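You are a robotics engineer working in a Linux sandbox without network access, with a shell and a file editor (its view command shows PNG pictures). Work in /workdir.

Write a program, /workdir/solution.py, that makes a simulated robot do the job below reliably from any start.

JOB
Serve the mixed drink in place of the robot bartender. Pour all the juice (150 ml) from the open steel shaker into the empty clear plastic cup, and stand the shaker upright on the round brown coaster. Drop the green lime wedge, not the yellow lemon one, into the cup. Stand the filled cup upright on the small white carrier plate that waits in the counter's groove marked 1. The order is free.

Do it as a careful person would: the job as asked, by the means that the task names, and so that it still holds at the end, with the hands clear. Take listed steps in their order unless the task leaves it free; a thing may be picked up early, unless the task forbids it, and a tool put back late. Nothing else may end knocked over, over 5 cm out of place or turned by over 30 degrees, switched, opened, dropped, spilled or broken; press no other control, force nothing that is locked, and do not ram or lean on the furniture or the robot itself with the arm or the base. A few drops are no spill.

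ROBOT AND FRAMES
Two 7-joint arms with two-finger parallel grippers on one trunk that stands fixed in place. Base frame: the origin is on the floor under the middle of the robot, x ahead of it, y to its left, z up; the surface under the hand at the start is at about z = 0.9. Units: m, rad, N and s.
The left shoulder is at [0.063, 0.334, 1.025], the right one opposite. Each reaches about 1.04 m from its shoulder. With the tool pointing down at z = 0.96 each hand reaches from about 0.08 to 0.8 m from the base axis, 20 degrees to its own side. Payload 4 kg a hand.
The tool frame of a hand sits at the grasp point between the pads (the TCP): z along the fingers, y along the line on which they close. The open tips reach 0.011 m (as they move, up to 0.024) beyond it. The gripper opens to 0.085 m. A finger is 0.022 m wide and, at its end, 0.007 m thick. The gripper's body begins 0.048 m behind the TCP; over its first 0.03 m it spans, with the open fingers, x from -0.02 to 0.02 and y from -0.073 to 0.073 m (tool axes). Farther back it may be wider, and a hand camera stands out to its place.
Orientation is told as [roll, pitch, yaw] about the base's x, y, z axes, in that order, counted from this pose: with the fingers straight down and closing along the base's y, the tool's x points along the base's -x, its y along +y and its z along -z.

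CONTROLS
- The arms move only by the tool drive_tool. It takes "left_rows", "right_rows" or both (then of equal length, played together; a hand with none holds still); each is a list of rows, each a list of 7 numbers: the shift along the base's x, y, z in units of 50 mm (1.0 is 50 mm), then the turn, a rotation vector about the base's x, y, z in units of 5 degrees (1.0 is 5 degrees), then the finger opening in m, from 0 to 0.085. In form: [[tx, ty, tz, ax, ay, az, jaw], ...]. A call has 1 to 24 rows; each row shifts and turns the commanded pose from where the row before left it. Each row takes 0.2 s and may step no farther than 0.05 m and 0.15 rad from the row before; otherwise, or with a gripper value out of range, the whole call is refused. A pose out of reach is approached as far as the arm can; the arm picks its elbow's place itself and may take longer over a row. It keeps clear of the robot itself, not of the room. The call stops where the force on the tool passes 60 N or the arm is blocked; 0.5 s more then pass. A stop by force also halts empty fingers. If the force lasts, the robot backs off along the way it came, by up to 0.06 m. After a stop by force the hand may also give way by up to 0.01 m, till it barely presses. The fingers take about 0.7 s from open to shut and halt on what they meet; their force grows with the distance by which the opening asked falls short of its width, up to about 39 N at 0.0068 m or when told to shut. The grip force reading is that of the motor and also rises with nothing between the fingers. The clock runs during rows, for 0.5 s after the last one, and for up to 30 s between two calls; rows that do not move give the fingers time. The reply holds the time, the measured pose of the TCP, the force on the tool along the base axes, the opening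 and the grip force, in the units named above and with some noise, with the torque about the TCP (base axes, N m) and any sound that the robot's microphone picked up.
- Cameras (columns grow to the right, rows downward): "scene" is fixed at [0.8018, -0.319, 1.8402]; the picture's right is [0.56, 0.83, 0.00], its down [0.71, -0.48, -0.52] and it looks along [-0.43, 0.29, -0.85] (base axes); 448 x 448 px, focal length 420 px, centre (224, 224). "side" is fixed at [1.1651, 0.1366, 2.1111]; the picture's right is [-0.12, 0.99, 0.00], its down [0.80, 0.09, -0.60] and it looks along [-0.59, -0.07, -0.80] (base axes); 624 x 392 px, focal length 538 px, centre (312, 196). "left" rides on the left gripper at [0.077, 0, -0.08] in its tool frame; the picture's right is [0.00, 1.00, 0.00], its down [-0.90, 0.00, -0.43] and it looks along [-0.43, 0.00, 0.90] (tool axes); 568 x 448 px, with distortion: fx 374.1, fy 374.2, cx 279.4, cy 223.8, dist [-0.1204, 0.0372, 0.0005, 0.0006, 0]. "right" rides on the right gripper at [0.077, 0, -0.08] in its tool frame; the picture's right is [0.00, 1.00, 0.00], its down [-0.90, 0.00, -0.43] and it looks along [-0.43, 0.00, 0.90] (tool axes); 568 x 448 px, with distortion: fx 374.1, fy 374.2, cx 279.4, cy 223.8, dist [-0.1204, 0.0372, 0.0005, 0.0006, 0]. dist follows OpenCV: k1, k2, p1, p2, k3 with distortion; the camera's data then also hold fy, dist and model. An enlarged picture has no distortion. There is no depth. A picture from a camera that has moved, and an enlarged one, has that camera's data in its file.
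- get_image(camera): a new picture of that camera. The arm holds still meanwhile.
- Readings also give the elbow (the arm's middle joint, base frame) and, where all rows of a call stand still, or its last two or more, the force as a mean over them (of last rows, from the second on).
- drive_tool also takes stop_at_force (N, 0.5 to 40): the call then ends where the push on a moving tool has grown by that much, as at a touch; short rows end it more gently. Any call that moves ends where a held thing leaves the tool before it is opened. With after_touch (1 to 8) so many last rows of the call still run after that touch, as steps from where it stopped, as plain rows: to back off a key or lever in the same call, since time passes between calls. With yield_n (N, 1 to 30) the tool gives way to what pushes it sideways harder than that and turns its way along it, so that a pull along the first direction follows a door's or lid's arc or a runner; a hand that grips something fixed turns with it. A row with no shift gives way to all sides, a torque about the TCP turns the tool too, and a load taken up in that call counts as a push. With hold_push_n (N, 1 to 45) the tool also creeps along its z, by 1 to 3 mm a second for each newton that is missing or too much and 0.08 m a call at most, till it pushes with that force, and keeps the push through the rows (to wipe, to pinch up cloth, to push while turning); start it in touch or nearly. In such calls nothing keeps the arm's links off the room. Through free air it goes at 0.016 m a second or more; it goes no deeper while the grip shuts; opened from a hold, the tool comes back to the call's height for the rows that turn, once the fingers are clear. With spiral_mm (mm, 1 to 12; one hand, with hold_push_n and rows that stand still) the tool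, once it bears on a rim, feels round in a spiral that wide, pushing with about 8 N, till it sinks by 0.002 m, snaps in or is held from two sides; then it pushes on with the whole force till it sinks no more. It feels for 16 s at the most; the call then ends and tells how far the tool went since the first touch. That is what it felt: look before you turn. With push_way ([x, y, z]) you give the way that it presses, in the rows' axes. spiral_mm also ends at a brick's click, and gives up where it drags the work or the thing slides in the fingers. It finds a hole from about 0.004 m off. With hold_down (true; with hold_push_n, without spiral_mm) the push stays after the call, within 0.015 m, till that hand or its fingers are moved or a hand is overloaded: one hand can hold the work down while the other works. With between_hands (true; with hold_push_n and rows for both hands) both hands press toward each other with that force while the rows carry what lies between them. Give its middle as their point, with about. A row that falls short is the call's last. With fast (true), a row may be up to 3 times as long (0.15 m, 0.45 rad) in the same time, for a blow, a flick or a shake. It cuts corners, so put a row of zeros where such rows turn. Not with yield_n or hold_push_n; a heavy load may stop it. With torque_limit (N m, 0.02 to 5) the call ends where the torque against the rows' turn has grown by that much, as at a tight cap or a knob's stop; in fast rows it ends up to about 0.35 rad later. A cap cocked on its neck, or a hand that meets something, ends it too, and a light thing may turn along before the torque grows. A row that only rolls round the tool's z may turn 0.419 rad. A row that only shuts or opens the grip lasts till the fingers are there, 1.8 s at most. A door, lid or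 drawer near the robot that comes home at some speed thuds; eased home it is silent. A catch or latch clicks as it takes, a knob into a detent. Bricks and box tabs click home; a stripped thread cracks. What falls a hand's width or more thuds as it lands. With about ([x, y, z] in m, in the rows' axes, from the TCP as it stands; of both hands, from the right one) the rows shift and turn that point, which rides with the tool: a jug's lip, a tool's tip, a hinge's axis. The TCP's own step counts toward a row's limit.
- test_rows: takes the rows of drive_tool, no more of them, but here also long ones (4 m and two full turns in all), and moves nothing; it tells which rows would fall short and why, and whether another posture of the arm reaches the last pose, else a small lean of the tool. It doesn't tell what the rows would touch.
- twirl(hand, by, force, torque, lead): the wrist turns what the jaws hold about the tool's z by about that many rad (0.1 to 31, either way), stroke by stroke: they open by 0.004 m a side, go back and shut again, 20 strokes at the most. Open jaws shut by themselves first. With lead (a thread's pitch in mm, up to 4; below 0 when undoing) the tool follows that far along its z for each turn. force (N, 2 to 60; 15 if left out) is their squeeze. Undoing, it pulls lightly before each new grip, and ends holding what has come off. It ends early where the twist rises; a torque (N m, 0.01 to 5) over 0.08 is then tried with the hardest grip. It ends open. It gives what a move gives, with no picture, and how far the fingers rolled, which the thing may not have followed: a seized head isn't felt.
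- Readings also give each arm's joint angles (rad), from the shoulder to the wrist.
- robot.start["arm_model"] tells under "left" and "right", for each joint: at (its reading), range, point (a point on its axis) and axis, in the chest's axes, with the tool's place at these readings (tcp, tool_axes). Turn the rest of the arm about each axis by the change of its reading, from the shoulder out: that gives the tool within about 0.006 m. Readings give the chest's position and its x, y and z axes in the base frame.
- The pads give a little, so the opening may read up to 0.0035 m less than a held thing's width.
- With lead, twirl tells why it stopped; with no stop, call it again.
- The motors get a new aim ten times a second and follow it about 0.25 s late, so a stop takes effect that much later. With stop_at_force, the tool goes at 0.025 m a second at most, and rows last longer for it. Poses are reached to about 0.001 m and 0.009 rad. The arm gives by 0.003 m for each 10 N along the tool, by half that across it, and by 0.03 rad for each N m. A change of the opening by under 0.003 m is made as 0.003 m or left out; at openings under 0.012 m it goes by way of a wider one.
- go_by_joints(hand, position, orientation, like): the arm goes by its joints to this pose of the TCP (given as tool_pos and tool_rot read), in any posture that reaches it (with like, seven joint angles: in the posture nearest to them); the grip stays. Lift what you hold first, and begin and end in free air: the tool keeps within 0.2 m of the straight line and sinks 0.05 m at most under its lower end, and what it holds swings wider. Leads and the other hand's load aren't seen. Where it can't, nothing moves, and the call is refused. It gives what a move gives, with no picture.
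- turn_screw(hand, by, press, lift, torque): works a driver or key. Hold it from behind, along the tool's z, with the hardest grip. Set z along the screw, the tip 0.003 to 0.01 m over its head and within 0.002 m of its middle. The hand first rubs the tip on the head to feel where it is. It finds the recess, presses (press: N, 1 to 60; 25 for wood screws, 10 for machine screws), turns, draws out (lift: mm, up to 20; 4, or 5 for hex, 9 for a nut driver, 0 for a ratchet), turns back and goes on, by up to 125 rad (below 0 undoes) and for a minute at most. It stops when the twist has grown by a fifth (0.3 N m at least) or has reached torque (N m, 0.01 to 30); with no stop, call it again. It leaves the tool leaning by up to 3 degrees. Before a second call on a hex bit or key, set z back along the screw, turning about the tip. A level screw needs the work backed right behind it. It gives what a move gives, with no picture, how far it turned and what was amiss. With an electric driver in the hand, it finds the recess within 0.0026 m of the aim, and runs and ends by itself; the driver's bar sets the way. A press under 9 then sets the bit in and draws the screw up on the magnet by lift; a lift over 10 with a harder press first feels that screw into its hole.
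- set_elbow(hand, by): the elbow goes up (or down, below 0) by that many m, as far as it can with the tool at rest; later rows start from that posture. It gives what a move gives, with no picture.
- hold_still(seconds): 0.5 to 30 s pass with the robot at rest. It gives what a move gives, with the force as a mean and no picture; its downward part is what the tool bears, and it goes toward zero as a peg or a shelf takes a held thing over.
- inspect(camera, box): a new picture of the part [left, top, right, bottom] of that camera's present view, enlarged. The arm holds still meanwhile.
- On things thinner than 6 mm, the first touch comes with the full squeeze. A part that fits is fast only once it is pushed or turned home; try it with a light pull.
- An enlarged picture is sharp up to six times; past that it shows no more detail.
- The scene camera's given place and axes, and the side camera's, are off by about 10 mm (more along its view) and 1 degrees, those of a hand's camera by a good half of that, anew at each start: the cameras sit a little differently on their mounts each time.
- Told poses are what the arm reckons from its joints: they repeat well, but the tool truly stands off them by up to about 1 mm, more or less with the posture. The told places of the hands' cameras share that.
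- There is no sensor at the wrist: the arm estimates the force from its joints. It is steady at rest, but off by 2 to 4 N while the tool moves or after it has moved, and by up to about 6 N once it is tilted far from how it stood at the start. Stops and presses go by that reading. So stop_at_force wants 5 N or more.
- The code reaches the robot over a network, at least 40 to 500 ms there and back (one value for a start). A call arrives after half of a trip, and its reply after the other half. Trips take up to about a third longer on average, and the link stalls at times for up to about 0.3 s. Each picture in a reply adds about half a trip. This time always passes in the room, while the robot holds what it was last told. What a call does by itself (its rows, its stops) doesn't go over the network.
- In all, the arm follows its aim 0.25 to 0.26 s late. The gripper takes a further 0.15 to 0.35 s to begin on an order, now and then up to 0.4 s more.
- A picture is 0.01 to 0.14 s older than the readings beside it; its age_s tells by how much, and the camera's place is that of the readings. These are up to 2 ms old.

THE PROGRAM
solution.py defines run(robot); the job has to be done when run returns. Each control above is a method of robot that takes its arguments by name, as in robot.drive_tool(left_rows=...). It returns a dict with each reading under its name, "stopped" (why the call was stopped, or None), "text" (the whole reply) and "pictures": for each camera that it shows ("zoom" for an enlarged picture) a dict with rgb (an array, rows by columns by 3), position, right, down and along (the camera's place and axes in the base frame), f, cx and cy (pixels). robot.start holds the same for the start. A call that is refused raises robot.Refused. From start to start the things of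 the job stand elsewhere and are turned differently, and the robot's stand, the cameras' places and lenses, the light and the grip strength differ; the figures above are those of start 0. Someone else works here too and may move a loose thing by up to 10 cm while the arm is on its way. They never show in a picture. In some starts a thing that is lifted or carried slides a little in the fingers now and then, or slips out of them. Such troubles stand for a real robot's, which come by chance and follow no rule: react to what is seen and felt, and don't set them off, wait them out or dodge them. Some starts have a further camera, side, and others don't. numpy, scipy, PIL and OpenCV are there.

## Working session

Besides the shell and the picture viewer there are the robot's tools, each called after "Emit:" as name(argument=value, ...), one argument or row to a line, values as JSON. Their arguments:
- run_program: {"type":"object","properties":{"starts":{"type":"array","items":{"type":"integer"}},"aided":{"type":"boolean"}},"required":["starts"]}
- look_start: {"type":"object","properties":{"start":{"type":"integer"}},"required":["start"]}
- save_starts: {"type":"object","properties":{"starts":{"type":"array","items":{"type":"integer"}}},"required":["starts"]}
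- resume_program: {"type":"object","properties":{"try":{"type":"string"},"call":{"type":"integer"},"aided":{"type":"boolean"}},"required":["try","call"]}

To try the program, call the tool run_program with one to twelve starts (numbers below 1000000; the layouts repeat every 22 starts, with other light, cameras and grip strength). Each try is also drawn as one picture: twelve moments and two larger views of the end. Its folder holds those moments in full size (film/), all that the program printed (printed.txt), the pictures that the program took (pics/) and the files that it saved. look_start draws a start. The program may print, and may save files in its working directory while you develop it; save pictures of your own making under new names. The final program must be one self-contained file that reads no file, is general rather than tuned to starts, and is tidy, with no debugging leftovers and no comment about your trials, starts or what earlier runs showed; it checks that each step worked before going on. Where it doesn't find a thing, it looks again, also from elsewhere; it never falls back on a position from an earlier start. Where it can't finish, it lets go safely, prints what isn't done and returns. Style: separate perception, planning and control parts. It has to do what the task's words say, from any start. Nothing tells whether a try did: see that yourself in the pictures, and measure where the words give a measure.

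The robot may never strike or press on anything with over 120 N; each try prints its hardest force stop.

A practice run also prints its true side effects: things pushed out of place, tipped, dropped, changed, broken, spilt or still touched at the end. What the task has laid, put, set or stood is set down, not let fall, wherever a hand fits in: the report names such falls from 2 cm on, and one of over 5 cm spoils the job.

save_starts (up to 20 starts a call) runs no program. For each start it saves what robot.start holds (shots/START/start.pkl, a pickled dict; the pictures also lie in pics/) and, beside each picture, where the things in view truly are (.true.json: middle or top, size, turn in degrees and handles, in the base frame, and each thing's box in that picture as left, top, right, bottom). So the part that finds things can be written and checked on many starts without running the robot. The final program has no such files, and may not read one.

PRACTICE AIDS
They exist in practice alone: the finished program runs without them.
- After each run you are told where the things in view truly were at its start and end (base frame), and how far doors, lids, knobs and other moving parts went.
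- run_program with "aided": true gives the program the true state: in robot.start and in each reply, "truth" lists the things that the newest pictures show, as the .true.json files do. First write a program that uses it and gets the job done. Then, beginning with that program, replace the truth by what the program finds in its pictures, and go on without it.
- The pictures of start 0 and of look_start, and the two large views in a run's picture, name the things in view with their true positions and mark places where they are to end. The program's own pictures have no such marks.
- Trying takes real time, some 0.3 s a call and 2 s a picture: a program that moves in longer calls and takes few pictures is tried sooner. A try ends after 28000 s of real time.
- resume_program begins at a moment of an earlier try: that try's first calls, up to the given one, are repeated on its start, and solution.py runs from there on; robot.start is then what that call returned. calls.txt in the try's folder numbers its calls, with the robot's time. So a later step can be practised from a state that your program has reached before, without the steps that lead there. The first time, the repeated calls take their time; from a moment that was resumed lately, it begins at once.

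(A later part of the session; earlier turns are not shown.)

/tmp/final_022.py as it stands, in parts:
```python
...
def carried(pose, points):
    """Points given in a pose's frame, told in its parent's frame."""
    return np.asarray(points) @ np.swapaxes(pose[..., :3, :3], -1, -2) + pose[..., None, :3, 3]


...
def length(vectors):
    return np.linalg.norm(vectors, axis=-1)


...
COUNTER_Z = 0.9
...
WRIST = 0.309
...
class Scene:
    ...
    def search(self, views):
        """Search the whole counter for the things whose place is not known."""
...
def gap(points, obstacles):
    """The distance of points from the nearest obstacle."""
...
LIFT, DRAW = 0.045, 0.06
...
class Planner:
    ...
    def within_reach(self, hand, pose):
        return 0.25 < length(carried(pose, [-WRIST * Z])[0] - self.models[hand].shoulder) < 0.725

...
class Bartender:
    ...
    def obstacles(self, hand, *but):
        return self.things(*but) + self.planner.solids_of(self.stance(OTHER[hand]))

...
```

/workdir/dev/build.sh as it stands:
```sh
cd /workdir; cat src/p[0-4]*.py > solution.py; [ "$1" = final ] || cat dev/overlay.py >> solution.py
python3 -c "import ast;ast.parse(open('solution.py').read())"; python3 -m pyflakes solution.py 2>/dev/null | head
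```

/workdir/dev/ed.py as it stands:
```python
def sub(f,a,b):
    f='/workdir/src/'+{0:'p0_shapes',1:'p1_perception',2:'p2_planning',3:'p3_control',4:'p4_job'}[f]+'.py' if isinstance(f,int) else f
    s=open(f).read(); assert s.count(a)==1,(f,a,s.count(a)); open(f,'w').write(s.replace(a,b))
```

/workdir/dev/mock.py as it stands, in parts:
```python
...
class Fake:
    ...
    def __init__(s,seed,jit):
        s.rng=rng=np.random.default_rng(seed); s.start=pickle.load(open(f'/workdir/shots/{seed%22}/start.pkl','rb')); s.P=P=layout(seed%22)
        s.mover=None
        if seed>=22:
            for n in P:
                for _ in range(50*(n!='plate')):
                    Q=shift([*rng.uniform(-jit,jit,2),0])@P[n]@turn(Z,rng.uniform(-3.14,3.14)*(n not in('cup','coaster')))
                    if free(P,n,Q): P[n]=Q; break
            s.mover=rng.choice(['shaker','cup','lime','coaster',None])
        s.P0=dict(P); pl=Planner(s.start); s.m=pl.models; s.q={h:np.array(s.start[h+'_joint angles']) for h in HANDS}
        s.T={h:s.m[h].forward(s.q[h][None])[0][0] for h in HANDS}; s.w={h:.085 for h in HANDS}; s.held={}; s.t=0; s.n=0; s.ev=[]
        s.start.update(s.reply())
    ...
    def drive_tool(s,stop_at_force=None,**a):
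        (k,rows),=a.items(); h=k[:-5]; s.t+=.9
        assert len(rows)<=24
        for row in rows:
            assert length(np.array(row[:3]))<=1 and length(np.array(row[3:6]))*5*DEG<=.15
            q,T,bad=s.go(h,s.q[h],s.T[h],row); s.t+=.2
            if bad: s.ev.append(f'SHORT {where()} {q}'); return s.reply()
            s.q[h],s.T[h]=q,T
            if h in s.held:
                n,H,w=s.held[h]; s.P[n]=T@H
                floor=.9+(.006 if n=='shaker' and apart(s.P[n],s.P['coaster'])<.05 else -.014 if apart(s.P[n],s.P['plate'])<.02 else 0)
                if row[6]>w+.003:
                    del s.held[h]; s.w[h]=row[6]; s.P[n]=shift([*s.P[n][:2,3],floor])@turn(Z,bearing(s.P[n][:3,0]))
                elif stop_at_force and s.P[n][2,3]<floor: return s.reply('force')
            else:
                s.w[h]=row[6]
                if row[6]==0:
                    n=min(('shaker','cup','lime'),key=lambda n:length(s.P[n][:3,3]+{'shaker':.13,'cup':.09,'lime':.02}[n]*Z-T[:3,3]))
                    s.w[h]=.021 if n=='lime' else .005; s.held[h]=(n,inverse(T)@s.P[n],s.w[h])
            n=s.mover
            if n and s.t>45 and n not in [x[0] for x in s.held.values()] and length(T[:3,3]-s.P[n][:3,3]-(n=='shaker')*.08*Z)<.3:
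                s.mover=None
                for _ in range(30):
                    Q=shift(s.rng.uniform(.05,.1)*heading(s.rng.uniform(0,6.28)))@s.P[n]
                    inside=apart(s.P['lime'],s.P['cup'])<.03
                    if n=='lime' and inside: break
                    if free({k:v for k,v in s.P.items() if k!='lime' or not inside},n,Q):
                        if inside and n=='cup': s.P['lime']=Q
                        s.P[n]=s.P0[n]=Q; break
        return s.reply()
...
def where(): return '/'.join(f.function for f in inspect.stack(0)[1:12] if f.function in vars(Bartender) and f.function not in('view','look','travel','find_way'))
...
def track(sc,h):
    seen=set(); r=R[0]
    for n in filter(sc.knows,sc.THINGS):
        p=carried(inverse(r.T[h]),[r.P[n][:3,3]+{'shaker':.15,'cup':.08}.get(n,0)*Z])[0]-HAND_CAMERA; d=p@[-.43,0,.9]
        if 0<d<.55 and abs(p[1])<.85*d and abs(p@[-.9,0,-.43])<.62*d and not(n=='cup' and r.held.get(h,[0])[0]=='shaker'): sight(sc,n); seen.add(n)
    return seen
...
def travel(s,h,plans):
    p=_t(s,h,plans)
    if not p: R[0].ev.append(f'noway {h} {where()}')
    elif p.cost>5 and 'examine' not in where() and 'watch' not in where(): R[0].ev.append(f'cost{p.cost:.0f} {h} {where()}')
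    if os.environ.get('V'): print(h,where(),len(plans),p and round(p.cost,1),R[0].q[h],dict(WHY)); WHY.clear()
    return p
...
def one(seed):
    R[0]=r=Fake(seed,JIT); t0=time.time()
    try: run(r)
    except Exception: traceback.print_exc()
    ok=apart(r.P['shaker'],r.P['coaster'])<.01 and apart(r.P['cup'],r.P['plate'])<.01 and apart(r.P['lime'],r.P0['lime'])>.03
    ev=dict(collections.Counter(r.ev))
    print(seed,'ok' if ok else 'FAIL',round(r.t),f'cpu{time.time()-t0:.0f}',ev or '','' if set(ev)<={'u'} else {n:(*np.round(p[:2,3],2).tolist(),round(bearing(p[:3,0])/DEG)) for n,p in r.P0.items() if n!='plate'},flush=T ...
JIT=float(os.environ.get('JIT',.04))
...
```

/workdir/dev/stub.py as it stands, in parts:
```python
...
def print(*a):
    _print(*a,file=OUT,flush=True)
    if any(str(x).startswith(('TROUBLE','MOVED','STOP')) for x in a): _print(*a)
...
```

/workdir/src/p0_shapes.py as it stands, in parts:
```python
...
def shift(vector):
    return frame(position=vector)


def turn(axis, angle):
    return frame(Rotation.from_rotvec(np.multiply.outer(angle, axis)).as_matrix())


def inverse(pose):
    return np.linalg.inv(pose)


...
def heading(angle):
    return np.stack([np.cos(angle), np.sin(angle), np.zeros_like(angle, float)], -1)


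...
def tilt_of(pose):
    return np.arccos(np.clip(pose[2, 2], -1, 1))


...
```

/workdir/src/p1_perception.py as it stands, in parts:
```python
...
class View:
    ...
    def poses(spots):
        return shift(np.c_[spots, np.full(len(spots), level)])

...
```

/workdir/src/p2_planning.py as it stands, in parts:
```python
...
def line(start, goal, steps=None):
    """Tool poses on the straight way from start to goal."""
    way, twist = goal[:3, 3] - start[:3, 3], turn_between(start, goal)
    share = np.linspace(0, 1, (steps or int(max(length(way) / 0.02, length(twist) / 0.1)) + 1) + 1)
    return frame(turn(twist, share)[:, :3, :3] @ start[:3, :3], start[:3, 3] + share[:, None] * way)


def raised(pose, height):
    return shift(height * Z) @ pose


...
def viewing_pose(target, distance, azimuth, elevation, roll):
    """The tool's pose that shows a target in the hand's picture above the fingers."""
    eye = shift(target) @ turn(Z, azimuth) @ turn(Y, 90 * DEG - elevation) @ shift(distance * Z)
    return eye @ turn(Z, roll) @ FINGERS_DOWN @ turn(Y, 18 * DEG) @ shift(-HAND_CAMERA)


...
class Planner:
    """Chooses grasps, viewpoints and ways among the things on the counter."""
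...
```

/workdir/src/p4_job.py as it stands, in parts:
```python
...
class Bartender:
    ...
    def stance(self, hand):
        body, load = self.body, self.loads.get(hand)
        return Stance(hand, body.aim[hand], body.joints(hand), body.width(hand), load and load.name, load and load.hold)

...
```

Emit:
resume_program(
  try="022_start227",
  call=59,
  aided=true,
)

```text
start 227: the program ran to its end; ended at 127 s after 16 calls; force stops 0; side effects: shaker left is still touched; picture: runs/028_start227/film.png
truly, at the start (base frame, m): left steel shaker middle [0.355, 0.228, 0.982], turned -63.0 degrees; clear plastic cup middle [0.295, -0.066, 0.947], turned 11.0 degrees; coaster middle [0.459, 0.439, 0.903], turned 104.0 degrees; lime wedge middle [0.6, 0.05, 0.91], turned -57.0 degrees; first lane plate top [0.461, -0.319, 0.886], turned -90.0 degrees; left steel shaker lid middle [0.405, 0.253, 1.115], turned to 95.0 degrees (shut 0.0, open 105.0); left steel shaker clip middle [0.318, 0.157, 1.039], turned to 50.0 degrees (shut 0.0, open 50.0); first lane carrier middle [0.479, -0.322, 0.885], slid to 0.9 (shut 0.0, open 0.9); lemon wedge middle [0.6, 0.138, 0.912], turned -90.0 degrees
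truly, at the end (base frame, m): left steel shaker middle [0.443, 0.108, 1.017], turned -62.0 degrees; clear plastic cup middle [0.293, -0.065, 0.947], turned 12.0 degrees; coaster middle [0.459, 0.439, 0.903], turned 104.0 degrees; lime wedge middle [0.306, -0.071, 0.92], turned -117.0 degrees; first lane plate top [0.461, -0.319, 0.886], turned -90.0 degrees; left steel shaker clip middle [0.408, 0.037, 1.075], turned to 50.0 degrees (shut 0.0, open 50.0); left steel shaker lid middle [0.495, 0.135, 1.149], turned to 95.0 degrees (shut 0.0, open 105.0); lemon wedge middle [0.6, 0.138, 0.912], turned -90.0 degrees
truly, parts that move: left steel shaker lid turns from 0 (shut) to 105 (open) degrees: 95 at the start, 95 to 95 on the way, 95 at the end; left steel shaker clip turns from 0 (shut) to 50 (open) degrees: 50 at the start, 50 to 50 on the way, 50 at the end; first lane carrier slides from 0 (shut) to 900 (open) mm: 900 at the start, 900 to 900 on the way, 900 at the end
112.9 [0.3165, 0.2617, 1.0734] 0.0045 20.0 [0.1, -0.1, -4.5] (array([-0.004, -0.049,  0.052]), 1) None None
114.5 [0.3616, 0.201, 1.0728] 0.0045 19.8 [-1.0, -1.4, -4.3] (array([-0.004, -0.049,  0.052]), 1) None None
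116.3 [0.4064, 0.1412, 1.0731] 0.0045 19.2 [1.9, 1.5, -4.1] (array([-0.004, -0.049,  0.052]), 1) None None
118.0 [0.4066, 0.2171, 1.0727] 0.0047 19.6 [0.7, 1.1, -5.5] (array([-0.004, -0.049,  0.056]), 1) None None
119.7 [0.4059, 0.2916, 1.0733] 0.0047 20.1 [-0.6, -0.7, -5.2] (array([-0.004, -0.049,  0.055]), 1) None None
121.5 [0.4066, 0.3663, 1.0733] 0.0047 19.9 [-0.2, 0.2, -5.2] (array([-0.005, -0.048,  0.056]), 1) None None
123.2 [0.406, 0.2914, 1.0728] 0.0047 19.9 [0.4, -0.2, -5.4] (array([-0.004, -0.05 ,  0.056]), 1) None None
125.0 [0.4064, 0.2163, 1.0726] 0.0047 19.5 [1.6, -0.9, -3.8] (array([-0.004, -0.049,  0.056]), 1) None None
126.7 [0.4066, 0.1415, 1.0733] 0.0047 20.2 [-0.2, -0.2, -4.1] (array([-0.004, -0.049,  0.056]), 1) None None
```

```bash
cd /workdir; cat > solution.py <<'E'
import numpy as np
from scipy.spatial.transform import Rotation
def run(robot):
    def show(r):
        R=Rotation.from_euler("xyz",r["left_tool_rot"]).as_matrix()@np.diag([-1,1,-1])
        t=[t for t in r.get("truth") or [] if t["name"]=="left steel shaker"]
        print(r["time_s"],r["left_tool_pos"],r["left_width"],r["left_gripper_force"],r["left_force"],t and (np.round((np.array(t[0]["centre"])-r["left_tool_pos"])@R,3),t[0]["tilt"],t[0]["foot_top_z"]),r["stopped"],r.get("heard"))
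    r=robot.start; show(r)
    for p,o in [((0.36,0.2,1.085),(0.447,-0.15,1.906)),((0.36,0.2,1.085),(0.54,-0.18,2.14)),((0.36,0.2,1.085),(0.633,-0.216,2.367)),((0.36,0.2,1.085),(0.85,-0.26,2.367)),((0.36,0.2,1.11),(0.85,-0.26,2.367)),((0.36,0.2,1.135),(0.85,-0.26,2.367)),((0.36,0.2,1.16),(0.85,-0.26,2.367)),((0.36,0.2,1.19),(0.85,-0.26,2.367))]:
        d=(np.array(p)-r["left_tool_pos"])/0.05
        w=(Rotation.from_euler("xyz",o)*Rotation.from_euler("xyz",r["left_tool_rot"]).inv()).as_rotvec()/np.radians(5)
        n=int(np.linalg.norm(w))+3
        r=robot.drive_tool(left_rows=[[*(d/n),*(w/n),0.0]]*n)
        r.update(truth=robot.get_image(camera="left")["truth"]); show(r)
        if r["stopped"]: break
E
```

```text
(no output)
```

Emit:
resume_program(
  try="022_start227",
  call=59,
  aided=true,
)

```text
start 227: the program ran to its end; ended at 128 s after 16 calls; force stops 0; side effects: shaker left tipped; shaker left is still touched; picture: runs/029_start227/film.png
truly, at the start (base frame, m): left steel shaker middle [0.355, 0.228, 0.982], turned -63.0 degrees; clear plastic cup middle [0.295, -0.066, 0.947], turned 11.0 degrees; coaster middle [0.459, 0.439, 0.903], turned 104.0 degrees; lime wedge middle [0.6, 0.05, 0.91], turned -57.0 degrees; first lane plate top [0.461, -0.319, 0.886], turned -90.0 degrees; left steel shaker lid middle [0.405, 0.253, 1.115], turned to 95.0 degrees (shut 0.0, open 105.0); left steel shaker clip middle [0.318, 0.157, 1.039], turned to 50.0 degrees (shut 0.0, open 50.0); first lane carrier middle [0.479, -0.322, 0.885], slid to 0.9 (shut 0.0, open 0.9); lemon wedge middle [0.6, 0.138, 0.912], turned -90.0 degrees
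truly, at the end (base frame, m): left steel shaker middle [0.343, 0.212, 1.126], turned 38.0 degrees; clear plastic cup middle [0.293, -0.065, 0.947], turned 12.0 degrees; coaster middle [0.459, 0.439, 0.903], turned 104.0 degrees; lime wedge middle [0.306, -0.071, 0.92], turned -117.0 degrees; first lane plate top [0.461, -0.319, 0.886], turned -90.0 degrees; left steel shaker clip middle [0.44, 0.202, 1.123], turned to 50.0 degrees (shut 0.0, open 50.0); left steel shaker lid middle [0.396, 0.316, 1.211], turned to 95.0 degrees (shut 0.0, open 105.0); lemon wedge middle [0.6, 0.138, 0.912], turned -90.0 degrees
truly, parts that move: left steel shaker lid turns from 0 (shut) to 105 (open) degrees: 95 at the start, 95 to 95 on the way, 95 at the end; left steel shaker clip turns from 0 (shut) to 50 (open) degrees: 50 at the start, 50 to 50 on the way, 50 at the end; first lane carrier slides from 0 (shut) to 900 (open) mm: 900 at the start, 900 to 900 on the way, 900 at the end
112.8 [0.3167, 0.2615, 1.0732] 0.0047 20.1 [0.7, -0.5, -4.0] (array([-0.005, -0.049,  0.047]), 1, [0.942, 1.109]) None None
116.9 [0.3589, 0.1998, 1.0855] 0.0047 19.5 [0.3, -1.8, -4.9] (array([-0.004, -0.05 ,  0.047]), 27, [0.925, 1.121]) None None
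118.9 [0.3602, 0.2004, 1.0843] 0.0047 19.7 [0.2, -0.3, -4.8] (array([-0.003, -0.049,  0.047]), 33, [0.921, 1.119]) None None
120.8 [0.3606, 0.2, 1.0855] 0.0047 20.1 [0.4, -1.3, -5.7] (array([-0.004, -0.049,  0.047]), 38, [0.922, 1.12]) None None
122.5 [0.3606, 0.1997, 1.0851] 0.0047 19.7 [-0.1, -2.4, -3.6] (array([-0.004, -0.049,  0.048]), 51, [0.925, 1.115]) None None
123.9 [0.3588, 0.1999, 1.1098] 0.0047 19.7 [-0.2, -0.9, -4.8] (array([-0.003, -0.049,  0.047]), 51, [0.95, 1.14]) None None
125.2 [0.3605, 0.2002, 1.1342] 0.0047 20.4 [-0.8, -2.1, -6.6] (array([-0.004, -0.049,  0.047]), 51, [0.975, 1.164]) None None
126.5 [0.3597, 0.1998, 1.1601] 0.0047 19.9 [0.8, -2.3, -6.6] (array([-0.004, -0.049,  0.048]), 51, [1.0, 1.19]) None None
127.9 [0.3603, 0.1999, 1.1905] 0.0047 20.5 [-0.3, -1.7, -6.0] (array([-0.003, -0.049,  0.047]), 51, [1.031, 1.22]) None None
```

```bash
cd /workdir; python3 - <<'E'
s=open('solution.py').read()
a=s.index('    for p,o in'); b=s.index('\n',a)
s=s[:a]+'''    o=r["left_tool_rot"]
    for p in [(0.26,0.22,1.075),(0.2,0.18,1.075),(0.19,0.14,1.075),(0.18,0.11,1.075),(0.16,0.08,1.075),(0.3,0.2,1.075),(0.45,0.3,1.075),(0.55,0.4,1.075),(0.58,0.5,1.075)]:'''+s[b:]
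s=s.replace('n=int(np.linalg.norm(w))+3','n=int(np.linalg.norm(d)*2)+3')
open('solution.py','w').write(s)
E
```

```text
(no output)
```

Emit:
resume_program(
  try="022_start227",
  call=59,
  aided=true,
)

```text
start 227: the program ran to its end; ended at 131 s after 18 calls; force stops 0; side effects: shaker left is still touched; picture: runs/030_start227/film.png
truly, at the start (base frame, m): left steel shaker middle [0.355, 0.228, 0.982], turned -63.0 degrees; clear plastic cup middle [0.295, -0.066, 0.947], turned 11.0 degrees; coaster middle [0.459, 0.439, 0.903], turned 104.0 degrees; lime wedge middle [0.6, 0.05, 0.91], turned -57.0 degrees; first lane plate top [0.461, -0.319, 0.886], turned -90.0 degrees; left steel shaker lid middle [0.405, 0.253, 1.115], turned to 95.0 degrees (shut 0.0, open 105.0); left steel shaker clip middle [0.318, 0.157, 1.039], turned to 50.0 degrees (shut 0.0, open 50.0); first lane carrier middle [0.479, -0.322, 0.885], slid to 0.9 (shut 0.0, open 0.9); lemon wedge middle [0.6, 0.138, 0.912], turned -90.0 degrees
truly, at the end (base frame, m): left steel shaker middle [0.613, 0.463, 0.999], turned -59.0 degrees; clear plastic cup middle [0.293, -0.065, 0.947], turned 12.0 degrees; coaster middle [0.459, 0.439, 0.903], turned 104.0 degrees; lime wedge middle [0.306, -0.071, 0.92], turned -117.0 degrees; first lane plate top [0.461, -0.319, 0.886], turned -90.0 degrees; left steel shaker lid middle [0.671, 0.501, 1.126], turned to 96.0 degrees (shut 0.0, open 105.0); left steel shaker clip middle [0.585, 0.394, 1.063], turned to 50.0 degrees (shut 0.0, open 50.0); lemon wedge middle [0.6, 0.138, 0.912], turned -90.0 degrees
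truly, parts that move: left steel shaker lid turns from 0 (shut) to 105 (open) degrees: 95 at the start, 95 to 96 on the way, 96 at the end; left steel shaker clip turns from 0 (shut) to 50 (open) degrees: 50 at the start, 50 to 50 on the way, 50 at the end; first lane carrier slides from 0 (shut) to 900 (open) mm: 900 at the start, 900 to 900 on the way, 900 at the end
112.8 [0.3167, 0.2615, 1.0732] 0.0047 20.1 [0.7, -0.5, -4.0] (array([-0.005, -0.049,  0.047]), 1, [0.942, 1.109]) None None
114.4 [0.2594, 0.2202, 1.0748] 0.0047 19.5 [-0.4, -0.9, -4.4] (array([-0.004, -0.049,  0.047]), 1, [0.944, 1.111]) None None
116.2 [0.1998, 0.18, 1.0753] 0.0047 19.3 [1.7, 2.0, -4.3] (array([-0.005, -0.05 ,  0.047]), 1, [0.945, 1.111]) None None
117.7 [0.19, 0.1397, 1.0749] 0.0047 20.0 [0.0, -1.7, -4.7] (array([-0.005, -0.049,  0.047]), 1, [0.944, 1.111]) None None
119.3 [0.18, 0.1103, 1.0749] 0.0045 19.7 [0.6, 0.3, -5.2] (array([ 0.001, -0.05 ,  0.076]), 5, [0.911, 1.086]) None None
120.9 [0.16, 0.0803, 1.075] 0.0045 19.6 [1.7, -1.6, -4.6] (array([ 0.001, -0.05 ,  0.076]), 5, [0.911, 1.088]) None None
123.6 [0.3006, 0.2002, 1.0743] 0.0045 19.6 [0.0, -0.1, -6.0] (array([ 0.001, -0.049,  0.076]), 5, [0.91, 1.085]) None None
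126.3 [0.4492, 0.3002, 1.0758] 0.0045 19.7 [0.9, 0.5, -5.1] (array([-0.   , -0.05 ,  0.076]), 6, [0.911, 1.088]) None None
128.7 [0.5508, 0.4007, 1.0742] 0.0045 19.8 [0.8, -0.2, -5.6] (array([ 0.   , -0.049,  0.076]), 5, [0.91, 1.086]) None None
130.9 [0.5794, 0.4991, 1.0753] 0.0045 19.8 [0.0, 0.0, -4.3] (array([ 0.   , -0.05 ,  0.076]), 5, [0.911, 1.087]) None None
```

```bash
cd /workdir; cp /tmp/final_022.py solution.py; cat > /tmp/st.py <<'E'
import glob,re,numpy as np
for f in sorted(glob.glob('runs/0[12]*/out.txt')):
    if int(f.split('/')[1][:3])<15: continue
    S={'shaker':[], 'cup':[]}
    for b in open(f).read().splitlines():
        m=re.search(r'held (\w+) slide (\S+) swing (\S+) .*err \[(.*?)\]',b)
        if m: S[m.group(1)].append(int(float(m.group(2))+float(m.group(4).split()[2])))
    if S['shaker'] and (max(S['shaker'])>5 or max(S['cup']+[0])>3): print(f.split('/')[1],*S['shaker'][:22],'| cup',*S['cup'])
E
python3 /tmp/st.py; ls runs | grep -E "^0(1[5-9]|2[01])" | wc -l
```

```text
015_start17 4 3 3 2 2 3 2 3 1 3 3 | cup 1 4 3 4
016_start14 2 12 12 12 13 11 11 12 12 12 13 12 | cup 0 0 1 0
016_start18 0 0 2 2 2 2 2 2 12 13 12 13 13 12 13 12 14 | cup 0 0 0 0
016_start4 0 7 7 7 7 7 7 7 7 11 10 9 | cup -1 -1 -1 -1
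016_start5 16 20 21 19 20 20 20 21 24 32 33 32 32 | cup -1 0 -2 -1
016_start7 1 10 9 9 10 10 10 9 13 13 12 | cup 2 3 2 2
016_start8 26 2 1 1 2 2 1 3 2 2 1 1 1 2 | cup -1 1 1 0
020_start10 -1 2 5 10 10 10 5 6 7 7 6 | cup 1 2 1 1
020_start12 1 0 0 1 0 1 -1 1 11 12 12 | cup -1 0 -1 0
020_start3 0 3 4 4 5 4 3 3 3 4 3 | cup -2 4 5 4
020_start4 10 10 12 11 11 12 11 11 11 12 12 | cup -2 3 2 3
020_start5 30 31 30 2 6 7 8 7 7 7 7 8 12 16 | cup 1 0 1 0
020_start8 0 3 6 6 6 11 12 11 10 10 10 | cup 0 0 0 0
021_start101 1 1 1 1 1 0 1 1 0 7 7 6 | cup 0 6 6 6
021_start103 -1 0 0 -2 0 0 0 0 0 -1 -1 0 | cup 0 7 7 6
021_start105 0 -1 0 -1 -1 0 1 0 1 5 7 8 7 | cup -1 -1 -1 -1
021_start106 0 3 2 2 1 1 1 1 1 1 7 8 | cup -1 1 6 5
021_start107 1 -1 -1 -1 -1 4 4 -1 -1 8 22 23 1 0 2 1 2 2 2 3 3 2 | cup -1 -1 -1 -2
021_start108 1 0 0 3 2 2 2 8 8 6 8 7 | cup 0 3 1 3
39
```

```bash
cd /workdir; rm -rf /tmp/src_022; cp -r src /tmp/src_022; cd dev; cat > /tmp/e.py <<'E'
from ed import sub
sub(0,'''COUNTER_Z = 0.9
''','''COUNTER_Z = 0.9
COUNTER_FRONT = 0.32  # Nearer to the robot than this, there may be no counter.
''')
sub(2,'''LIFT, DRAW = 0.045, 0.06''','''LIFT, DRAW = 0.045, 0.072''')
sub(2,'''wall_grip(SHAKER, angle, facing, lean * DEG, 0.028), cost + lean / 7, spout)''','''wall_grip(SHAKER, angle, facing, lean * DEG, 0.04 - 0.0005 * lean), cost + lean / 7, spout)''')
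sub(2,'''((shift([0.02, 0, -0.11]) @ turn(Y, -8 * DEG), 0), (shift(-0.08 * Z), 1.5))''','''((shift([0.02, 0, -0.12]) @ turn(Y, -8 * DEG), 0), (shift(-0.088 * Z), 1.5))''')
sub(2,'''                    exposure = 4 * (rise + abs(swerve)) if stance.load else 0
                    routes.append(Route([way, *goal.legs], goal.cost + exposure, goal.note))
''','''                    risk = 4 * (rise + abs(swerve)) + 10 * overhang(way @ stance.hold) if stance.load else 0
                    routes.append(Route([way, *goal.legs], goal.cost + risk, goal.note))
''')
sub(2,'''def wall_grip(''','''def overhang(poses):
    """How much farther than at its start a way leads toward and over the counter's front edge."""
    return max(min(COUNTER_FRONT, poses[0, 0, 3]) - poses[:, 0, 3].min(), 0)


def wall_grip(''')
sub(2,'''        """With the shaker to above the cup, leaning but short of pouring, then down and through the tilts."""
''','''        """With the shaker upright to beside the cup, or failing that leaning to above it, then through the tilts."""
''')
sub(2,'''                goals.append(Route([line(raised(stages[0][0], 0.07), stages[0][0]), *stages]))
''','''                beside = shift(cup[:3, 3] + LIFT * Z - 0.14 * heading(direction)) @ turn(Z, direction - spout)
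                goals += [Route([line(standoff, stages[0][0]), *stages], risk)
                          for standoff, risk in ((beside @ inverse(stance.hold), 0), (raised(stages[0][0], 0.07), 2))]
''')
sub(1,'np.arange(-0.008, 0.04, 0.0015)','np.arange(-0.008, 0.05, 0.0015)')
sub(4,'SAFE_SLIDE = {"shaker": 0.02,','SAFE_SLIDE = {"shaker": 0.022,')
sub(4,'POURING_PACES = [Pace(0.01, rate) for rate in (0.02, 0.008, 0.006, 0.007, 0.016)]','POURING_PACES = [Pace(0.01, rate) for rate in (0.055, 0.02, 0.008, 0.006, 0.007, 0.016)]')
sub(4,'*plan.legs[2:]], [GENTLE, *POURING_PACES]):','*plan.legs[2:]], POURING_PACES):')
E
PYTHONPATH=. python3 /tmp/e.py; sh build.sh; python3 - <<'E'
s=open('/workdir/dev/mock.py').read()
s=s.replace("""    if os.environ.get('V'): print(h,where()""","""    if p and s.loads.get(h) and s.loads[h].name!='lime':
        W=p.legs[0]@s.loads[h].hold
        if tilt_of(W[-1])>.5: R[0].ev.append('leaning')
        if overhang(W)>.03: R[0].ev.append(f'overhang {s.loads[h].name} {overhang(W):.2f}')
        if W[:,2,3].max()>.975: R[0].ev.append(f'high {s.loads[h].name} {W[:,2,3].max()-.9:.2f}')
    if os.environ.get('V'): print(h,where()""")
open('/workdir/dev/mock.py','w').write(s)
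E
timeout 570 python3 mock.py "range(22)" | sed "s/'u': [0-9]*,* *//; s/'//g" | cut -c1-330
```

```text
1 ok 236 cpu35 {cost5 left close_in/pick/take/pour: 1, leaning: 1, overhang shaker 0.05: 1, high shaker 0.18: 2} {shaker: (0.48, 0.13, -52), cup: (0.38, -0.03, 0), coaster: (0.41, 0.38, 0), lime: (0.61, -0.05, 176)}
0 ok 259 cpu41 {noway right watch/close_in/pour: 4, doubt cup close_in/pour: 1, high shaker 0.12: 2} {shaker: (0.26, 0.11, -163), cup: (0.57, 0.0, 0), coaster: (0.32, 0.44, 0), lime: (0.67, 0.16, -105), lemon: (0.6, 0.27, -90)}
2 ok 257 cpu31 {cost5 left close_in/pick/take/pour: 1, overhang shaker 0.03: 1, high shaker 0.09: 1, } {shaker: (0.37, 0.29, -64), cup: (0.45, -0.12, 0), coaster: (0.6, 0.39, 0), lime: (0.4, -0.03, -78), lemon: (0.65, 0.08, -90)}
3 ok 255 cpu32 {} 
4 ok 240 cpu36 {noway right watch/close_in/pour: 1} {shaker: (0.5, 0.07, -112), cup: (0.42, -0.08, 0), coaster: (0.59, 0.39, 0), lime: (0.62, 0.14, 120)}
5 ok 253 cpu46 {leaning: 1, high shaker 0.18: 1, high shaker 0.16: 1, } {shaker: (0.42, 0.11, -5), cup: (0.4, -0.16, 0), coaster: (0.6, 0.39, 0), lime: (0.44, 0.0, 120), lemon: (0.6, 0.04, -90)}
6 ok 259 cpu31 {cost6 left close_in/pick/take/pour: 1, overhang shaker 0.04: 1, high shaker 0.13: 1} {shaker: (0.5, -0.01, 73), cup: (0.41, -0.16, 0), coaster: (0.58, 0.22, 0), lime: (0.67, -0.04, 180)}
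7 ok 249 cpu46 {overhang shaker 0.10: 1, high shaker 0.20: 1, high shaker 0.21: 1, } {shaker: (0.36, 0.23, 27), cup: (0.3, -0.07, 0), coaster: (0.46, 0.44, 0), lime: (0.6, 0.05, -57), lemon: (0.6, 0.14, -90)}
8 ok 266 cpu44 {cost6 left close_in/pick/take/pour: 1, overhang shaker 0.12: 1, high shaker 0.15: 1} {shaker: (0.22, 0.06, 18), cup: (0.24, -0.11, 0), coaster: (0.45, 0.22, 0), lime: (0.35, -0.03, -153), lemon: (0.41, 0.1, -90)}
9 ok 271 cpu33 {} 
10 ok 265 cpu34 {high shaker 0.19: 1, high shaker 0.21: 1} {shaker: (0.28, 0.1, 7), cup: (0.38, -0.06, 0), coaster: (0.45, 0.25, 0), lime: (0.5, -0.01, 43), lemon: (0.51, 0.1, -90)}
11 ok 234 cpu25  
12 ok 247 cpu43 {cost7 left close_in/pick/take/pour: 1, overhang shaker 0.21: 1} {shaker: (0.33, 0.14, -58), cup: (0.24, -0.08, 0), coaster: (0.44, 0.35, 0), lime: (0.51, -0.08, -125), lemon: (0.59, 0.1, -90)}
13 ok 258 cpu35 {high shaker 0.11: 1} {shaker: (0.3, 0.09, 99), cup: (0.32, -0.05, 0), coaster: (0.51, 0.44, 0), lime: (0.47, -0.08, 90), lemon: (0.46, 0.1, -90)}
14 ok 247 cpu43 {high shaker 0.11: 1} {shaker: (0.47, 0.09, -33), cup: (0.38, -0.1, 0), coaster: (0.68, 0.42, 0), lime: (0.52, -0.04, 143), lemon: (0.69, 0.1, -90)}
15 ok 256 cpu40 {noway right watch/close_in/pour: 4, doubt cup close_in/pour: 1, high shaker 0.12: 2} {shaker: (0.32, 0.07, -11), cup: (0.62, 0.09, 0), coaster: (0.64, 0.28, 0), lime: (0.59, -0.1, 90)}
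16 ok 228 cpu35 {leaning: 1, high shaker 0.16: 2} {shaker: (0.32, 0.16, 135), cup: (0.35, -0.1, 0), coaster: (0.52, 0.27, 0), lime: (0.6, 0.14, 129)}
17 ok 251 cpu40 {overhang shaker 0.13: 1, high shaker 0.11: 1, high shaker 0.21: 1} {shaker: (0.25, 0.16, 102), cup: (0.25, -0.08, 0), coaster: (0.6, 0.31, 0), lime: (0.62, 0.01, -154), lemon: (0.5, 0.1, -90)}
18 ok 249 cpu31 {} 
19 ok 241 cpu26  
20 ok 251 cpu19 {} 
21 ok 272 cpu48 {leaning: 1, overhang shaker 0.05: 1, high shaker 0.20: 1, high shaker 0.16: 1, } {shaker: (0.24, 0.02, 88), cup: (0.24, -0.14, 0), coaster: (0.6, 0.32, 0), lime: (0.39, 0.03, -112), lemon: (0.5, 0.05, -90)}
```

```bash
cd /workdir; sed -n 24,32p runs/022_start227/calls.txt; cat > solution.py <<'E'
def run(robot):
    r=robot.start
    print(r["left_width"],r["left_gripper_force"],r["right_width"],r["right_gripper_force"])
E
grep -n "held shaker" runs/021_start101/out.txt | head -1
```

```text
24 41.7 s get_image
25 43.2 s test_rows
26 47.2 s drive_tool
27 47.3 s get_image
28 49.2 s drive_tool
29 53.0 s drive_tool
30 54.4 s drive_tool
31 56.4 s drive_tool
32 56.5 s get_image
57:61 held shaker slide 1 swing -1 tilt 1 err [ 1.  1. -0.] true tilt 1 0.0048
```

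Emit:
resume_program(
  try="022_start227",
  call=31,
)

```text
start 227: the program ran to its end; ended at 56 s after 0 calls; force stops 0; side effects: lime wedge is still touched; picture: runs/031_start227/film.png
truly, at the start (base frame, m): left steel shaker middle [0.355, 0.228, 0.982], turned -63.0 degrees; clear plastic cup middle [0.295, -0.066, 0.947], turned 11.0 degrees; coaster middle [0.459, 0.439, 0.903], turned 104.0 degrees; lime wedge middle [0.6, 0.05, 0.91], turned -57.0 degrees; first lane plate top [0.461, -0.319, 0.886], turned -90.0 degrees; left steel shaker lid middle [0.405, 0.253, 1.115], turned to 95.0 degrees (shut 0.0, open 105.0); left steel shaker clip middle [0.318, 0.157, 1.039], turned to 50.0 degrees (shut 0.0, open 50.0); first lane carrier middle [0.479, -0.322, 0.885], slid to 0.9 (shut 0.0, open 0.9); lemon wedge middle [0.6, 0.138, 0.912], turned -90.0 degrees
truly, at the end (base frame, m): left steel shaker middle [0.355, 0.228, 0.982], turned -63.0 degrees; clear plastic cup middle [0.295, -0.066, 0.947], turned 11.0 degrees; coaster middle [0.459, 0.439, 0.903], turned 104.0 degrees; lime wedge middle [0.598, 0.05, 0.952], turned -57.0 degrees; first lane plate top [0.461, -0.319, 0.886], turned -90.0 degrees; lemon wedge middle [0.6, 0.138, 0.912], turned -90.0 degrees; left steel shaker clip middle [0.318, 0.157, 1.039], turned to 50.0 degrees (shut 0.0, open 50.0); left steel shaker lid middle [0.405, 0.253, 1.115], turned to 95.0 degrees (shut 0.0, open 105.0); first lane carrier middle [0.479, -0.322, 0.885], slid to 0.9 (shut 0.0, open 0.9)
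truly, parts that move: left steel shaker lid turns from 0 (shut) to 105 (open) degrees: 95 at the start, 95 to 95 on the way, 95 at the end; left steel shaker clip turns from 0 (shut) to 50 (open) degrees: 50 at the start, 50 to 50 on the way, 50 at the end; first lane carrier slides from 0 (shut) to 900 (open) mm: 900 at the start, 900 to 900 on the way, 900 at the end
0.02 22.0 0.0853 0.1
```

```bash
cd /workdir/dev; cp /tmp/final_022.py ../solution.py; cat > /tmp/e.py <<'E'
from ed import sub
sub(2,'''                    risk = 4 * (rise + abs(swerve)) + 10 * overhang(way @ stance.hold) if stance.load else 0
''','''                    risk = exposure((way @ stance.hold)[:, :3, 3]) if stance.load else 0
''')
sub(2,'''def overhang(poses):
    """How much farther than at its start a way leads toward and over the counter's front edge."""
    return max(min(COUNTER_FRONT, poses[0, 0, 3]) - poses[:, 0, 3].min(), 0)
''','''def exposure(track):
    """What a load's track costs: its detour, and the stretches that lie high over the counter or beyond its edge."""
    steps = length(np.diff(track, axis=0))
    high, beyond = (track[1:, 2] - COUNTER_Z - 0.06) / 0.06, (COUNTER_FRONT - track[1:, 0]) / 0.12
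    return 2 * (steps.sum() - length(track[-1] - track[0])) + 3 * steps @ np.clip(np.maximum(high, beyond), 0, 1)
''')
sub(0,'COUNTER_FRONT = 0.32','COUNTER_FRONT = 0.3')
sub(2,'(raised(stages[0][0], 0.07), 2))]','(raised(stages[0][0], 0.07), 1))]')
sub(2,'''                if self.within_reach(stance.hand, pose):
                    rays''','''                if self.within_reach(stance.hand, pose) and gap(carried(pose, HAND_AXIS), obstacles).min() > 0.04:
                    rays''')
sub(2,'''LIFT, DRAW = 0.045, 0.072
''','''LIFT, DRAW = 0.045, 0.072
HAND_AXIS = np.linspace(-WRIST * Z, -0.05 * Z, 4)
''')
sub(4,'[32, 44], self.obstacles(hand) + swept','[34, 50], self.obstacles(hand) + swept')
E
PYTHONPATH=. python3 /tmp/e.py; python3 - <<'E'
s=open('/workdir/dev/mock.py').read()
a=s.index("    if p and s.loads.get(h) and"); b=s.index("    if os.environ.get('V'): print(h,where()")
s=s[:a]+"    if p and s.loads.get(h) and s.loads[h].name=='shaker' and tilt_of(p.legs[0][-1]@s.loads[h].hold)>.5: R[0].ev.append('leaning')\n    if p and 'watch' in where() and p.cost>1.5: R[0].ev.append(f'watch{p.cost:.0f}')\n"+s[b:]
s=s.replace("n,H,w=s.held[h]; s.P[n]=T@H","n,H,w=s.held[h]; d=length((T@H-s.P[n])[:3,3]); s.P[n]=T@H; s.exp[n]+=d*np.array([1,s.P[n][2,3]>.97 or tilt_of(s.P[n])>.25 or (inverse(s.P['plate'])@s.P[n])[0,3]<-.26])")
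s=s.replace("s.mover=None\n        if seed","s.mover=None; s.exp={n:np.zeros(2) for n in P}\n        if seed")
s=s.replace("f'cpu{time.time()-t0:.0f}',","f'cpu{time.time()-t0:.0f}',r.exp['shaker'],r.exp['cup'],")
open('/workdir/dev/mock.py','w').write(s)
E
(python3 mock.py "range(22)" > /tmp/mockB.txt; SRC=/tmp/src_022 python3 mock.py "range(22)" > /tmp/mockA.txt; for f in /tmp/mockA.txt /tmp/mockB.txt; do sort -n $f | sed "s/'u': [0-9]*,* *//; s/'//g; s/{shaker:.*//" | cut -c1-200; done)
```

```text
Still running in the background as job /tmp/bash_jobs.1000/277d9c85a136 (pid 5807).
```

```bash
cat /tmp/bash_jobs.1000/277d9c85a136/std*
```

```text
0 ok 236 cpu19 [1.94 1.79] [0.46 0.  ] {leaning: 1} 
1 ok 233 cpu18 [1.78 1.52] [0.44 0.  ] {leaning: 1} 
2 ok 249 cpu18 [1.97 1.68] [0.3 0. ] {leaning: 1, } 
3 ok 255 cpu19 [1.93 1.71] [0.42 0.  ] {leaning: 1} 
4 ok 237 cpu23 [2.06 1.6 ] [0.35 0.  ] {leaning: 1} 
5 ok 250 cpu27 [1.95 1.62] [0.3 0. ] {leaning: 1, } 
6 ok 265 cpu18 [1.79 1.35] [0.37 0.  ] {leaning: 1} 
7 ok 248 cpu24 [2.04 1.68] [0.41 0.  ] {leaning: 1, } 
8 ok 284 cpu33 [1.8  1.48] [0.42 0.  ] {noway left close_in/pick/take/pour: 1, leaning: 1} 
9 ok 256 cpu23 [1.94 1.6 ] [0.46 0.  ] {leaning: 1} 
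10 ok 246 cpu26 [1.49 1.15] [0.38 0.  ] {leaning: 1} 
11 ok 254 cpu20 [2.08 1.73] [0.45 0.  ] {leaning: 1, } 
12 ok 230 cpu19 [1.89 1.62] [0.5 0. ] {leaning: 1} 
13 ok 247 cpu25 [1.81 1.51] [0.42 0.  ] {leaning: 1} 
14 ok 252 cpu23 [1.87 1.47] [0.42 0.  ] {leaning: 1} 
15 ok 231 cpu21 [1.69 1.33] [0.51 0.  ] {leaning: 1} 
16 ok 239 cpu18 [1.84 1.57] [0.37 0.  ] {leaning: 1, } 
17 ok 242 cpu23 [1.86 1.57] [0.4 0. ] {leaning: 1} 
18 ok 237 cpu20 [1.6  1.35] [0.41 0.  ] {leaning: 1} 
19 ok 230 cpu20 [1.67 1.2 ] [0.53 0.  ] {leaning: 1} 
20 ok 249 cpu17 [1.8  1.61] [0.54 0.  ] {leaning: 1} 
21 ok 261 cpu27 [1.81 1.53] [0.41 0.  ] {leaning: 1} 
0 ok 246 cpu24 [1.4  0.37] [0.43 0.  ] {watch2: 1, } 
1 ok 239 cpu33 [1.42 0.9 ] [0.37 0.  ] {cost5 left close_in/pick/take/pour: 1} 
2 ok 258 cpu26 [1.72 0.85] [0.31 0.  ] {} 
3 ok 255 cpu25 [1.13 0.37] [0.48 0.  ] {} 
4 ok 231 cpu25 [0.98 0.37] [0.35 0.  ]  
5 ok 262 cpu43 [1.68 1.06] [0.24 0.  ] {} 
6 ok 252 cpu28 [1.57 1.06] [0.32 0.  ] {} 
7 ok 244 cpu39 [1.58 1.12] [0.42 0.  ] {} 
8 ok 267 cpu42 [1.33 1.06] [0.42 0.  ] {cost6 left close_in/pick/take/pour: 1} 
9 ok 270 cpu29 [1.41 0.43] [0.41 0.  ] {} 
10 ok 264 cpu36 [1.4  0.88] [0.38 0.  ] {} 
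11 ok 234 cpu24 [1.26 0.37] [0.46 0.  ]  
12 ok 246 cpu39 [1.37 0.84] [0.5 0. ]  
13 ok 251 cpu41 [1.63 0.51] [0.44 0.  ] {} 
14 ok 239 cpu46 [1.81 1.47] [0.34 0.  ] {cost6 left close_in/pick/take/pour: 1} 
15 ok 256 cpu30 [2.27 1.03] [0.54 0.  ] {noway right watch/close_in/pour: 4, doubt cup close_in/pour: 1} 
16 ok 244 cpu37 [1.57 0.97] [0.36 0.  ] {} 
17 ok 259 cpu46 [1.57 1.3 ] [0.39 0.  ] {} 
18 ok 242 cpu33 [1.33 0.43] [0.36 0.  ] {} 
19 ok 253 cpu26 [0.93 0.37] [0.53 0.  ]  
20 ok 245 cpu19 [1.22 0.57] [0.54 0.  ] {} 
21 ok 273 cpu51 [1.55 1.27] [0.37 0.  ] {leaning: 1} 
```

```bash
cd /workdir/dev; V=1 python3 mock.py "[15]" | cut -c1-260 | sed -n 10,32p; cat why.py
```

```text
right close_in/bring/add_lime 20 1.4 [ 0.61  0.82  0.    0.55 -0.01  1.56  0.96] {('first', 'miss'): 45, ('first', 'joint5'): 30, ('first', 'joint3'): 22, ('first', 'joint6'): 18}
right rest/examine/take/pour 12 0.5 [-0.48  0.14  0.62  1.11 -0.14  1.74  2.28] {('first', 'joint5'): 4107, ('first', 'roomarm'): 26, ('first', 'joint6'): 1501, ('later', 'roomarm'): 83, ('first', 'roomhand'): 433, ('first', 'miss'): 1409, ('later', 'joint6'):
left examine/take/pour 36 0.1 [ 0.1   0.48  0.03  1.08 -0.43  1.43  0.43] {('first', 'joint5'): 29, ('first', 'joint6'): 48, ('first', 'roomhand'): 4}
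left examine/take/pour 58 0.1 [-0.39  0.81  0.02  0.79 -0.61  1.76  0.78] {('first', 'joint5'): 52, ('first', 'miss'): 5, ('first', 'joint6'): 56}
left examine/take/pour 31 0.1 [-0.26 -0.1  -0.07  1.53 -0.65  1.78  0.51] {('first', 'joint5'): 161, ('first', 'roomhand'): 10, ('first', 'roomarm'): 12, ('first', 'joint6'): 43}
left examine/take/pour 30 0.3 [-0.09 -0.15  0.08  1.58 -0.63  1.81  2.76] {('first', 'joint5'): 192, ('first', 'jump'): 1, ('first', 'miss'): 2, ('first', 'roomarm'): 18, ('first', 'joint6'): 36}
left close_in/pick/take/pour 3 3.0 [ 0.36  0.06 -0.67  1.53  0.11  1.45  2.58] {('first', 'joint5'): 602, ('first', 'roomarm'): 29, ('first', 'roomhand'): 229, ('first', 'joint6'): 235, ('first', 'miss'): 355, ('later', 'joint6'): 24, ('first', 'joint3'): 32, 
left close_in/pour 14 1.7 [ 0.12  1.    0.07  0.18 -0.06  1.96  0.64] {('first', 'joint6'): 30, ('first', 'roomhand'): 17, ('first', 'joint5'): 73, ('first', 'miss'): 19, ('later', 'joint6'): 6, ('first', 'joint3'): 3, ('later', 'miss'): 3, ('later', 'joint5')
right watch/close_in/pour 0 None [-0.48  0.14  0.62  1.11 -0.14  1.74  2.28] {('first', 'joint5'): 25, ('first', 'roomhand'): 5}
right watch/close_in/pour 0 None [-0.48  0.14  0.62  1.11 -0.14  1.74  2.28] {('first', 'joint5'): 25, ('first', 'roomhand'): 5}
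left rest/survey/close_in/pour 21 1.0 [-0.7   0.56  0.01  0.8  -0.    1.78  2.03] {('first', 'joint5'): 47, ('first', 'miss'): 26, ('first', 'joint3'): 2, ('first', 'joint6'): 11}
right survey/close_in/pour 33 0.1 [ 0.05 -0.18  0.    1.56 -0.47  1.54  2.08] {('first', 'joint5'): 186, ('first', 'roomarm'): 7, ('first', 'miss'): 1, ('first', 'joint6'): 35}
right survey/close_in/pour 47 0.1 [-0.14 -0.14  0.21  1.39 -0.35  1.79  1.86] {('first', 'joint5'): 225, ('first', 'joint6'): 39, ('first', 'roomarm'): 3}
right rest/survey/close_in/pour 12 0.3 [-0.49 -0.08  0.47  1.4  -0.04  1.39  1.31] {('first', 'joint5'): 18}
left close_in/pour 14 2.2 [ 0.12  1.    0.07  0.18 -0.07  1.97  0.64] {('first', 'joint5'): 838, ('first', 'miss'): 48, ('first', 'roomhand'): 77, ('first', 'joint6'): 98, ('later', 'joint6'): 18, ('later', 'miss'): 9, ('later', 'joint5'): 6, ('first', 'joint3
right watch/close_in/pour 0 None [-0.49 -0.08  0.47  1.4  -0.04  1.39  1.31] {('first', 'joint5'): 18, ('first', 'roomhand'): 7, ('first', 'joint6'): 5}
right watch/close_in/pour 0 None [-0.49 -0.08  0.47  1.4  -0.04  1.39  1.31] {('first', 'joint5'): 18, ('first', 'roomhand'): 7, ('first', 'joint6'): 5}
left close_in/bring/stand 25 0.7 [-0.19  0.7  -0.23  0.74  0.15  1.71  2.76] {('first', 'joint3'): 9, ('first', 'miss'): 77, ('first', 'joint5'): 37, ('first', 'roomhand'): 4, ('first', 'joint6'): 15, ('later', 'joint6'): 1}
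left back_off/set_down/stand 57 0.3 [ 0.16  0.71 -0.23  0.54  0.17  1.77  2.45] {('first', 'joint5'): 10, ('first', 'miss'): 2, ('first', 'roomhand'): 3}
left examine/stand 31 0.1 [ 0.01  0.17  0.    1.06 -0.12  1.49  1.07] {('first', 'joint5'): 40, ('first', 'miss'): 15, ('first', 'joint6'): 9}
left rest/examine/take/stand 12 0.3 [-0.59  0.14  0.48  1.11 -0.11  1.74  1.38] {('first', 'joint5'): 429, ('first', 'miss'): 405, ('first', 'roomhand'): 47, ('first', 'joint6'): 493, ('later', 'roomhand'): 10, ('first', 'joint3'): 110, ('later', 'joint6'): 7}
right examine/take/stand 62 0.1 [ 0.01  0.35 -0.03  1.32  0.01  1.48  1.01] {('first', 'joint5'): 79, ('first', 'miss'): 1, ('first', 'roomarm'): 3, ('first', 'joint6'): 111}
right examine/take/stand 67 0.3 [-0.04 -0.29 -0.07  2.28  0.03  0.52 -1.19] {('first', 'joint5'): 75, ('first', 'joint6'): 85}
import inspect,collections
WHY=collections.Counter()
def instrument(g):
    src=open('/workdir/src/p2_planning.py').read()
    a=src.index('def feasible'); b=src.index('def ranked')
    f=src[a:b].replace("        tight =","""        for k,m,j in zip(going,miss,jump):
            if not alive[k]:
                i=list(going).index(k)
                WHY['first' if index<first_legs[k] else 'later','miss' if m>=.002 else 'jump' if j>=.6 else 'joint%d'%np.argmin(np.minimum(reached-model.low,model.high-reached)[i]) if slack[k]<=least_slack else 'room%s'%('arm' if np.argmin((np.minimum.reduce([gap(centres, obstacles), over_counter, from_target]) - radii)[i])>=len(balls) else 'hand')]+=1
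        tight =""")
    g['WHY']=WHY; exec(f,g)
```

```bash
cd /workdir/dev; cat > /tmp/dbg.py <<'E'
import sys; sys.argv=['x']; exec(open('/workdir/dev/mock.py').read().split("if __name__")[0])
_l=Planner.look
def look(s,stance,points,distances,elevations,obstacles,screens=(),shunned=()):
    if 'watch' in where():
        r=R[0]; print('shaker',r.P['shaker'][:3,3],'cup',r.P['cup'][:3,3])
        for d,e in product(distances,(*elevations,66)):
            row=''
            for az in np.arange(12)*30:
                for roll in (180,90,0,270):
                    pose=viewing_pose(points.mean(0),d,az*DEG,e*DEG,roll*DEG)
                    row+='.' if not s.within_reach(stance.hand,pose) else 'x' if gap(carried(pose,HAND_AXIS),obstacles).min()<.04 else 'O'
                row+=' '
            print(d,e,row)
        sys.exit()
    return _l(s,stance,points,distances,elevations,obstacles,screens,shunned)
Planner.look=look
one(15)
E
python3 /tmp/dbg.py
```

```text
shaker [0.67 0.22 0.95] cup [0.62 0.09 0.9 ]
0.3 34 .... .... .... .... .... .xx. xxxx xx.x xxxx x.xx ...x .... 
0.3 50 .... .... .... .... .... .xx. xxxx xxxx xxxx ..xx ...x .... 
0.3 66 .... .... .... .... .... .x.. .xx. .xxx ..xx ..xx ...x .... 
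0.42 34 .... .... .... .... .... .x.. xxxx xx.x xxxx x.Ox .... .... 
0.42 50 .... .... .... .... .... .x.. xxxx xxxx xxxx ..xx .... .... 
0.42 66 .... .... .... .... .... .x.. .xx. .xxx ..xx ..xx .... .... 
```

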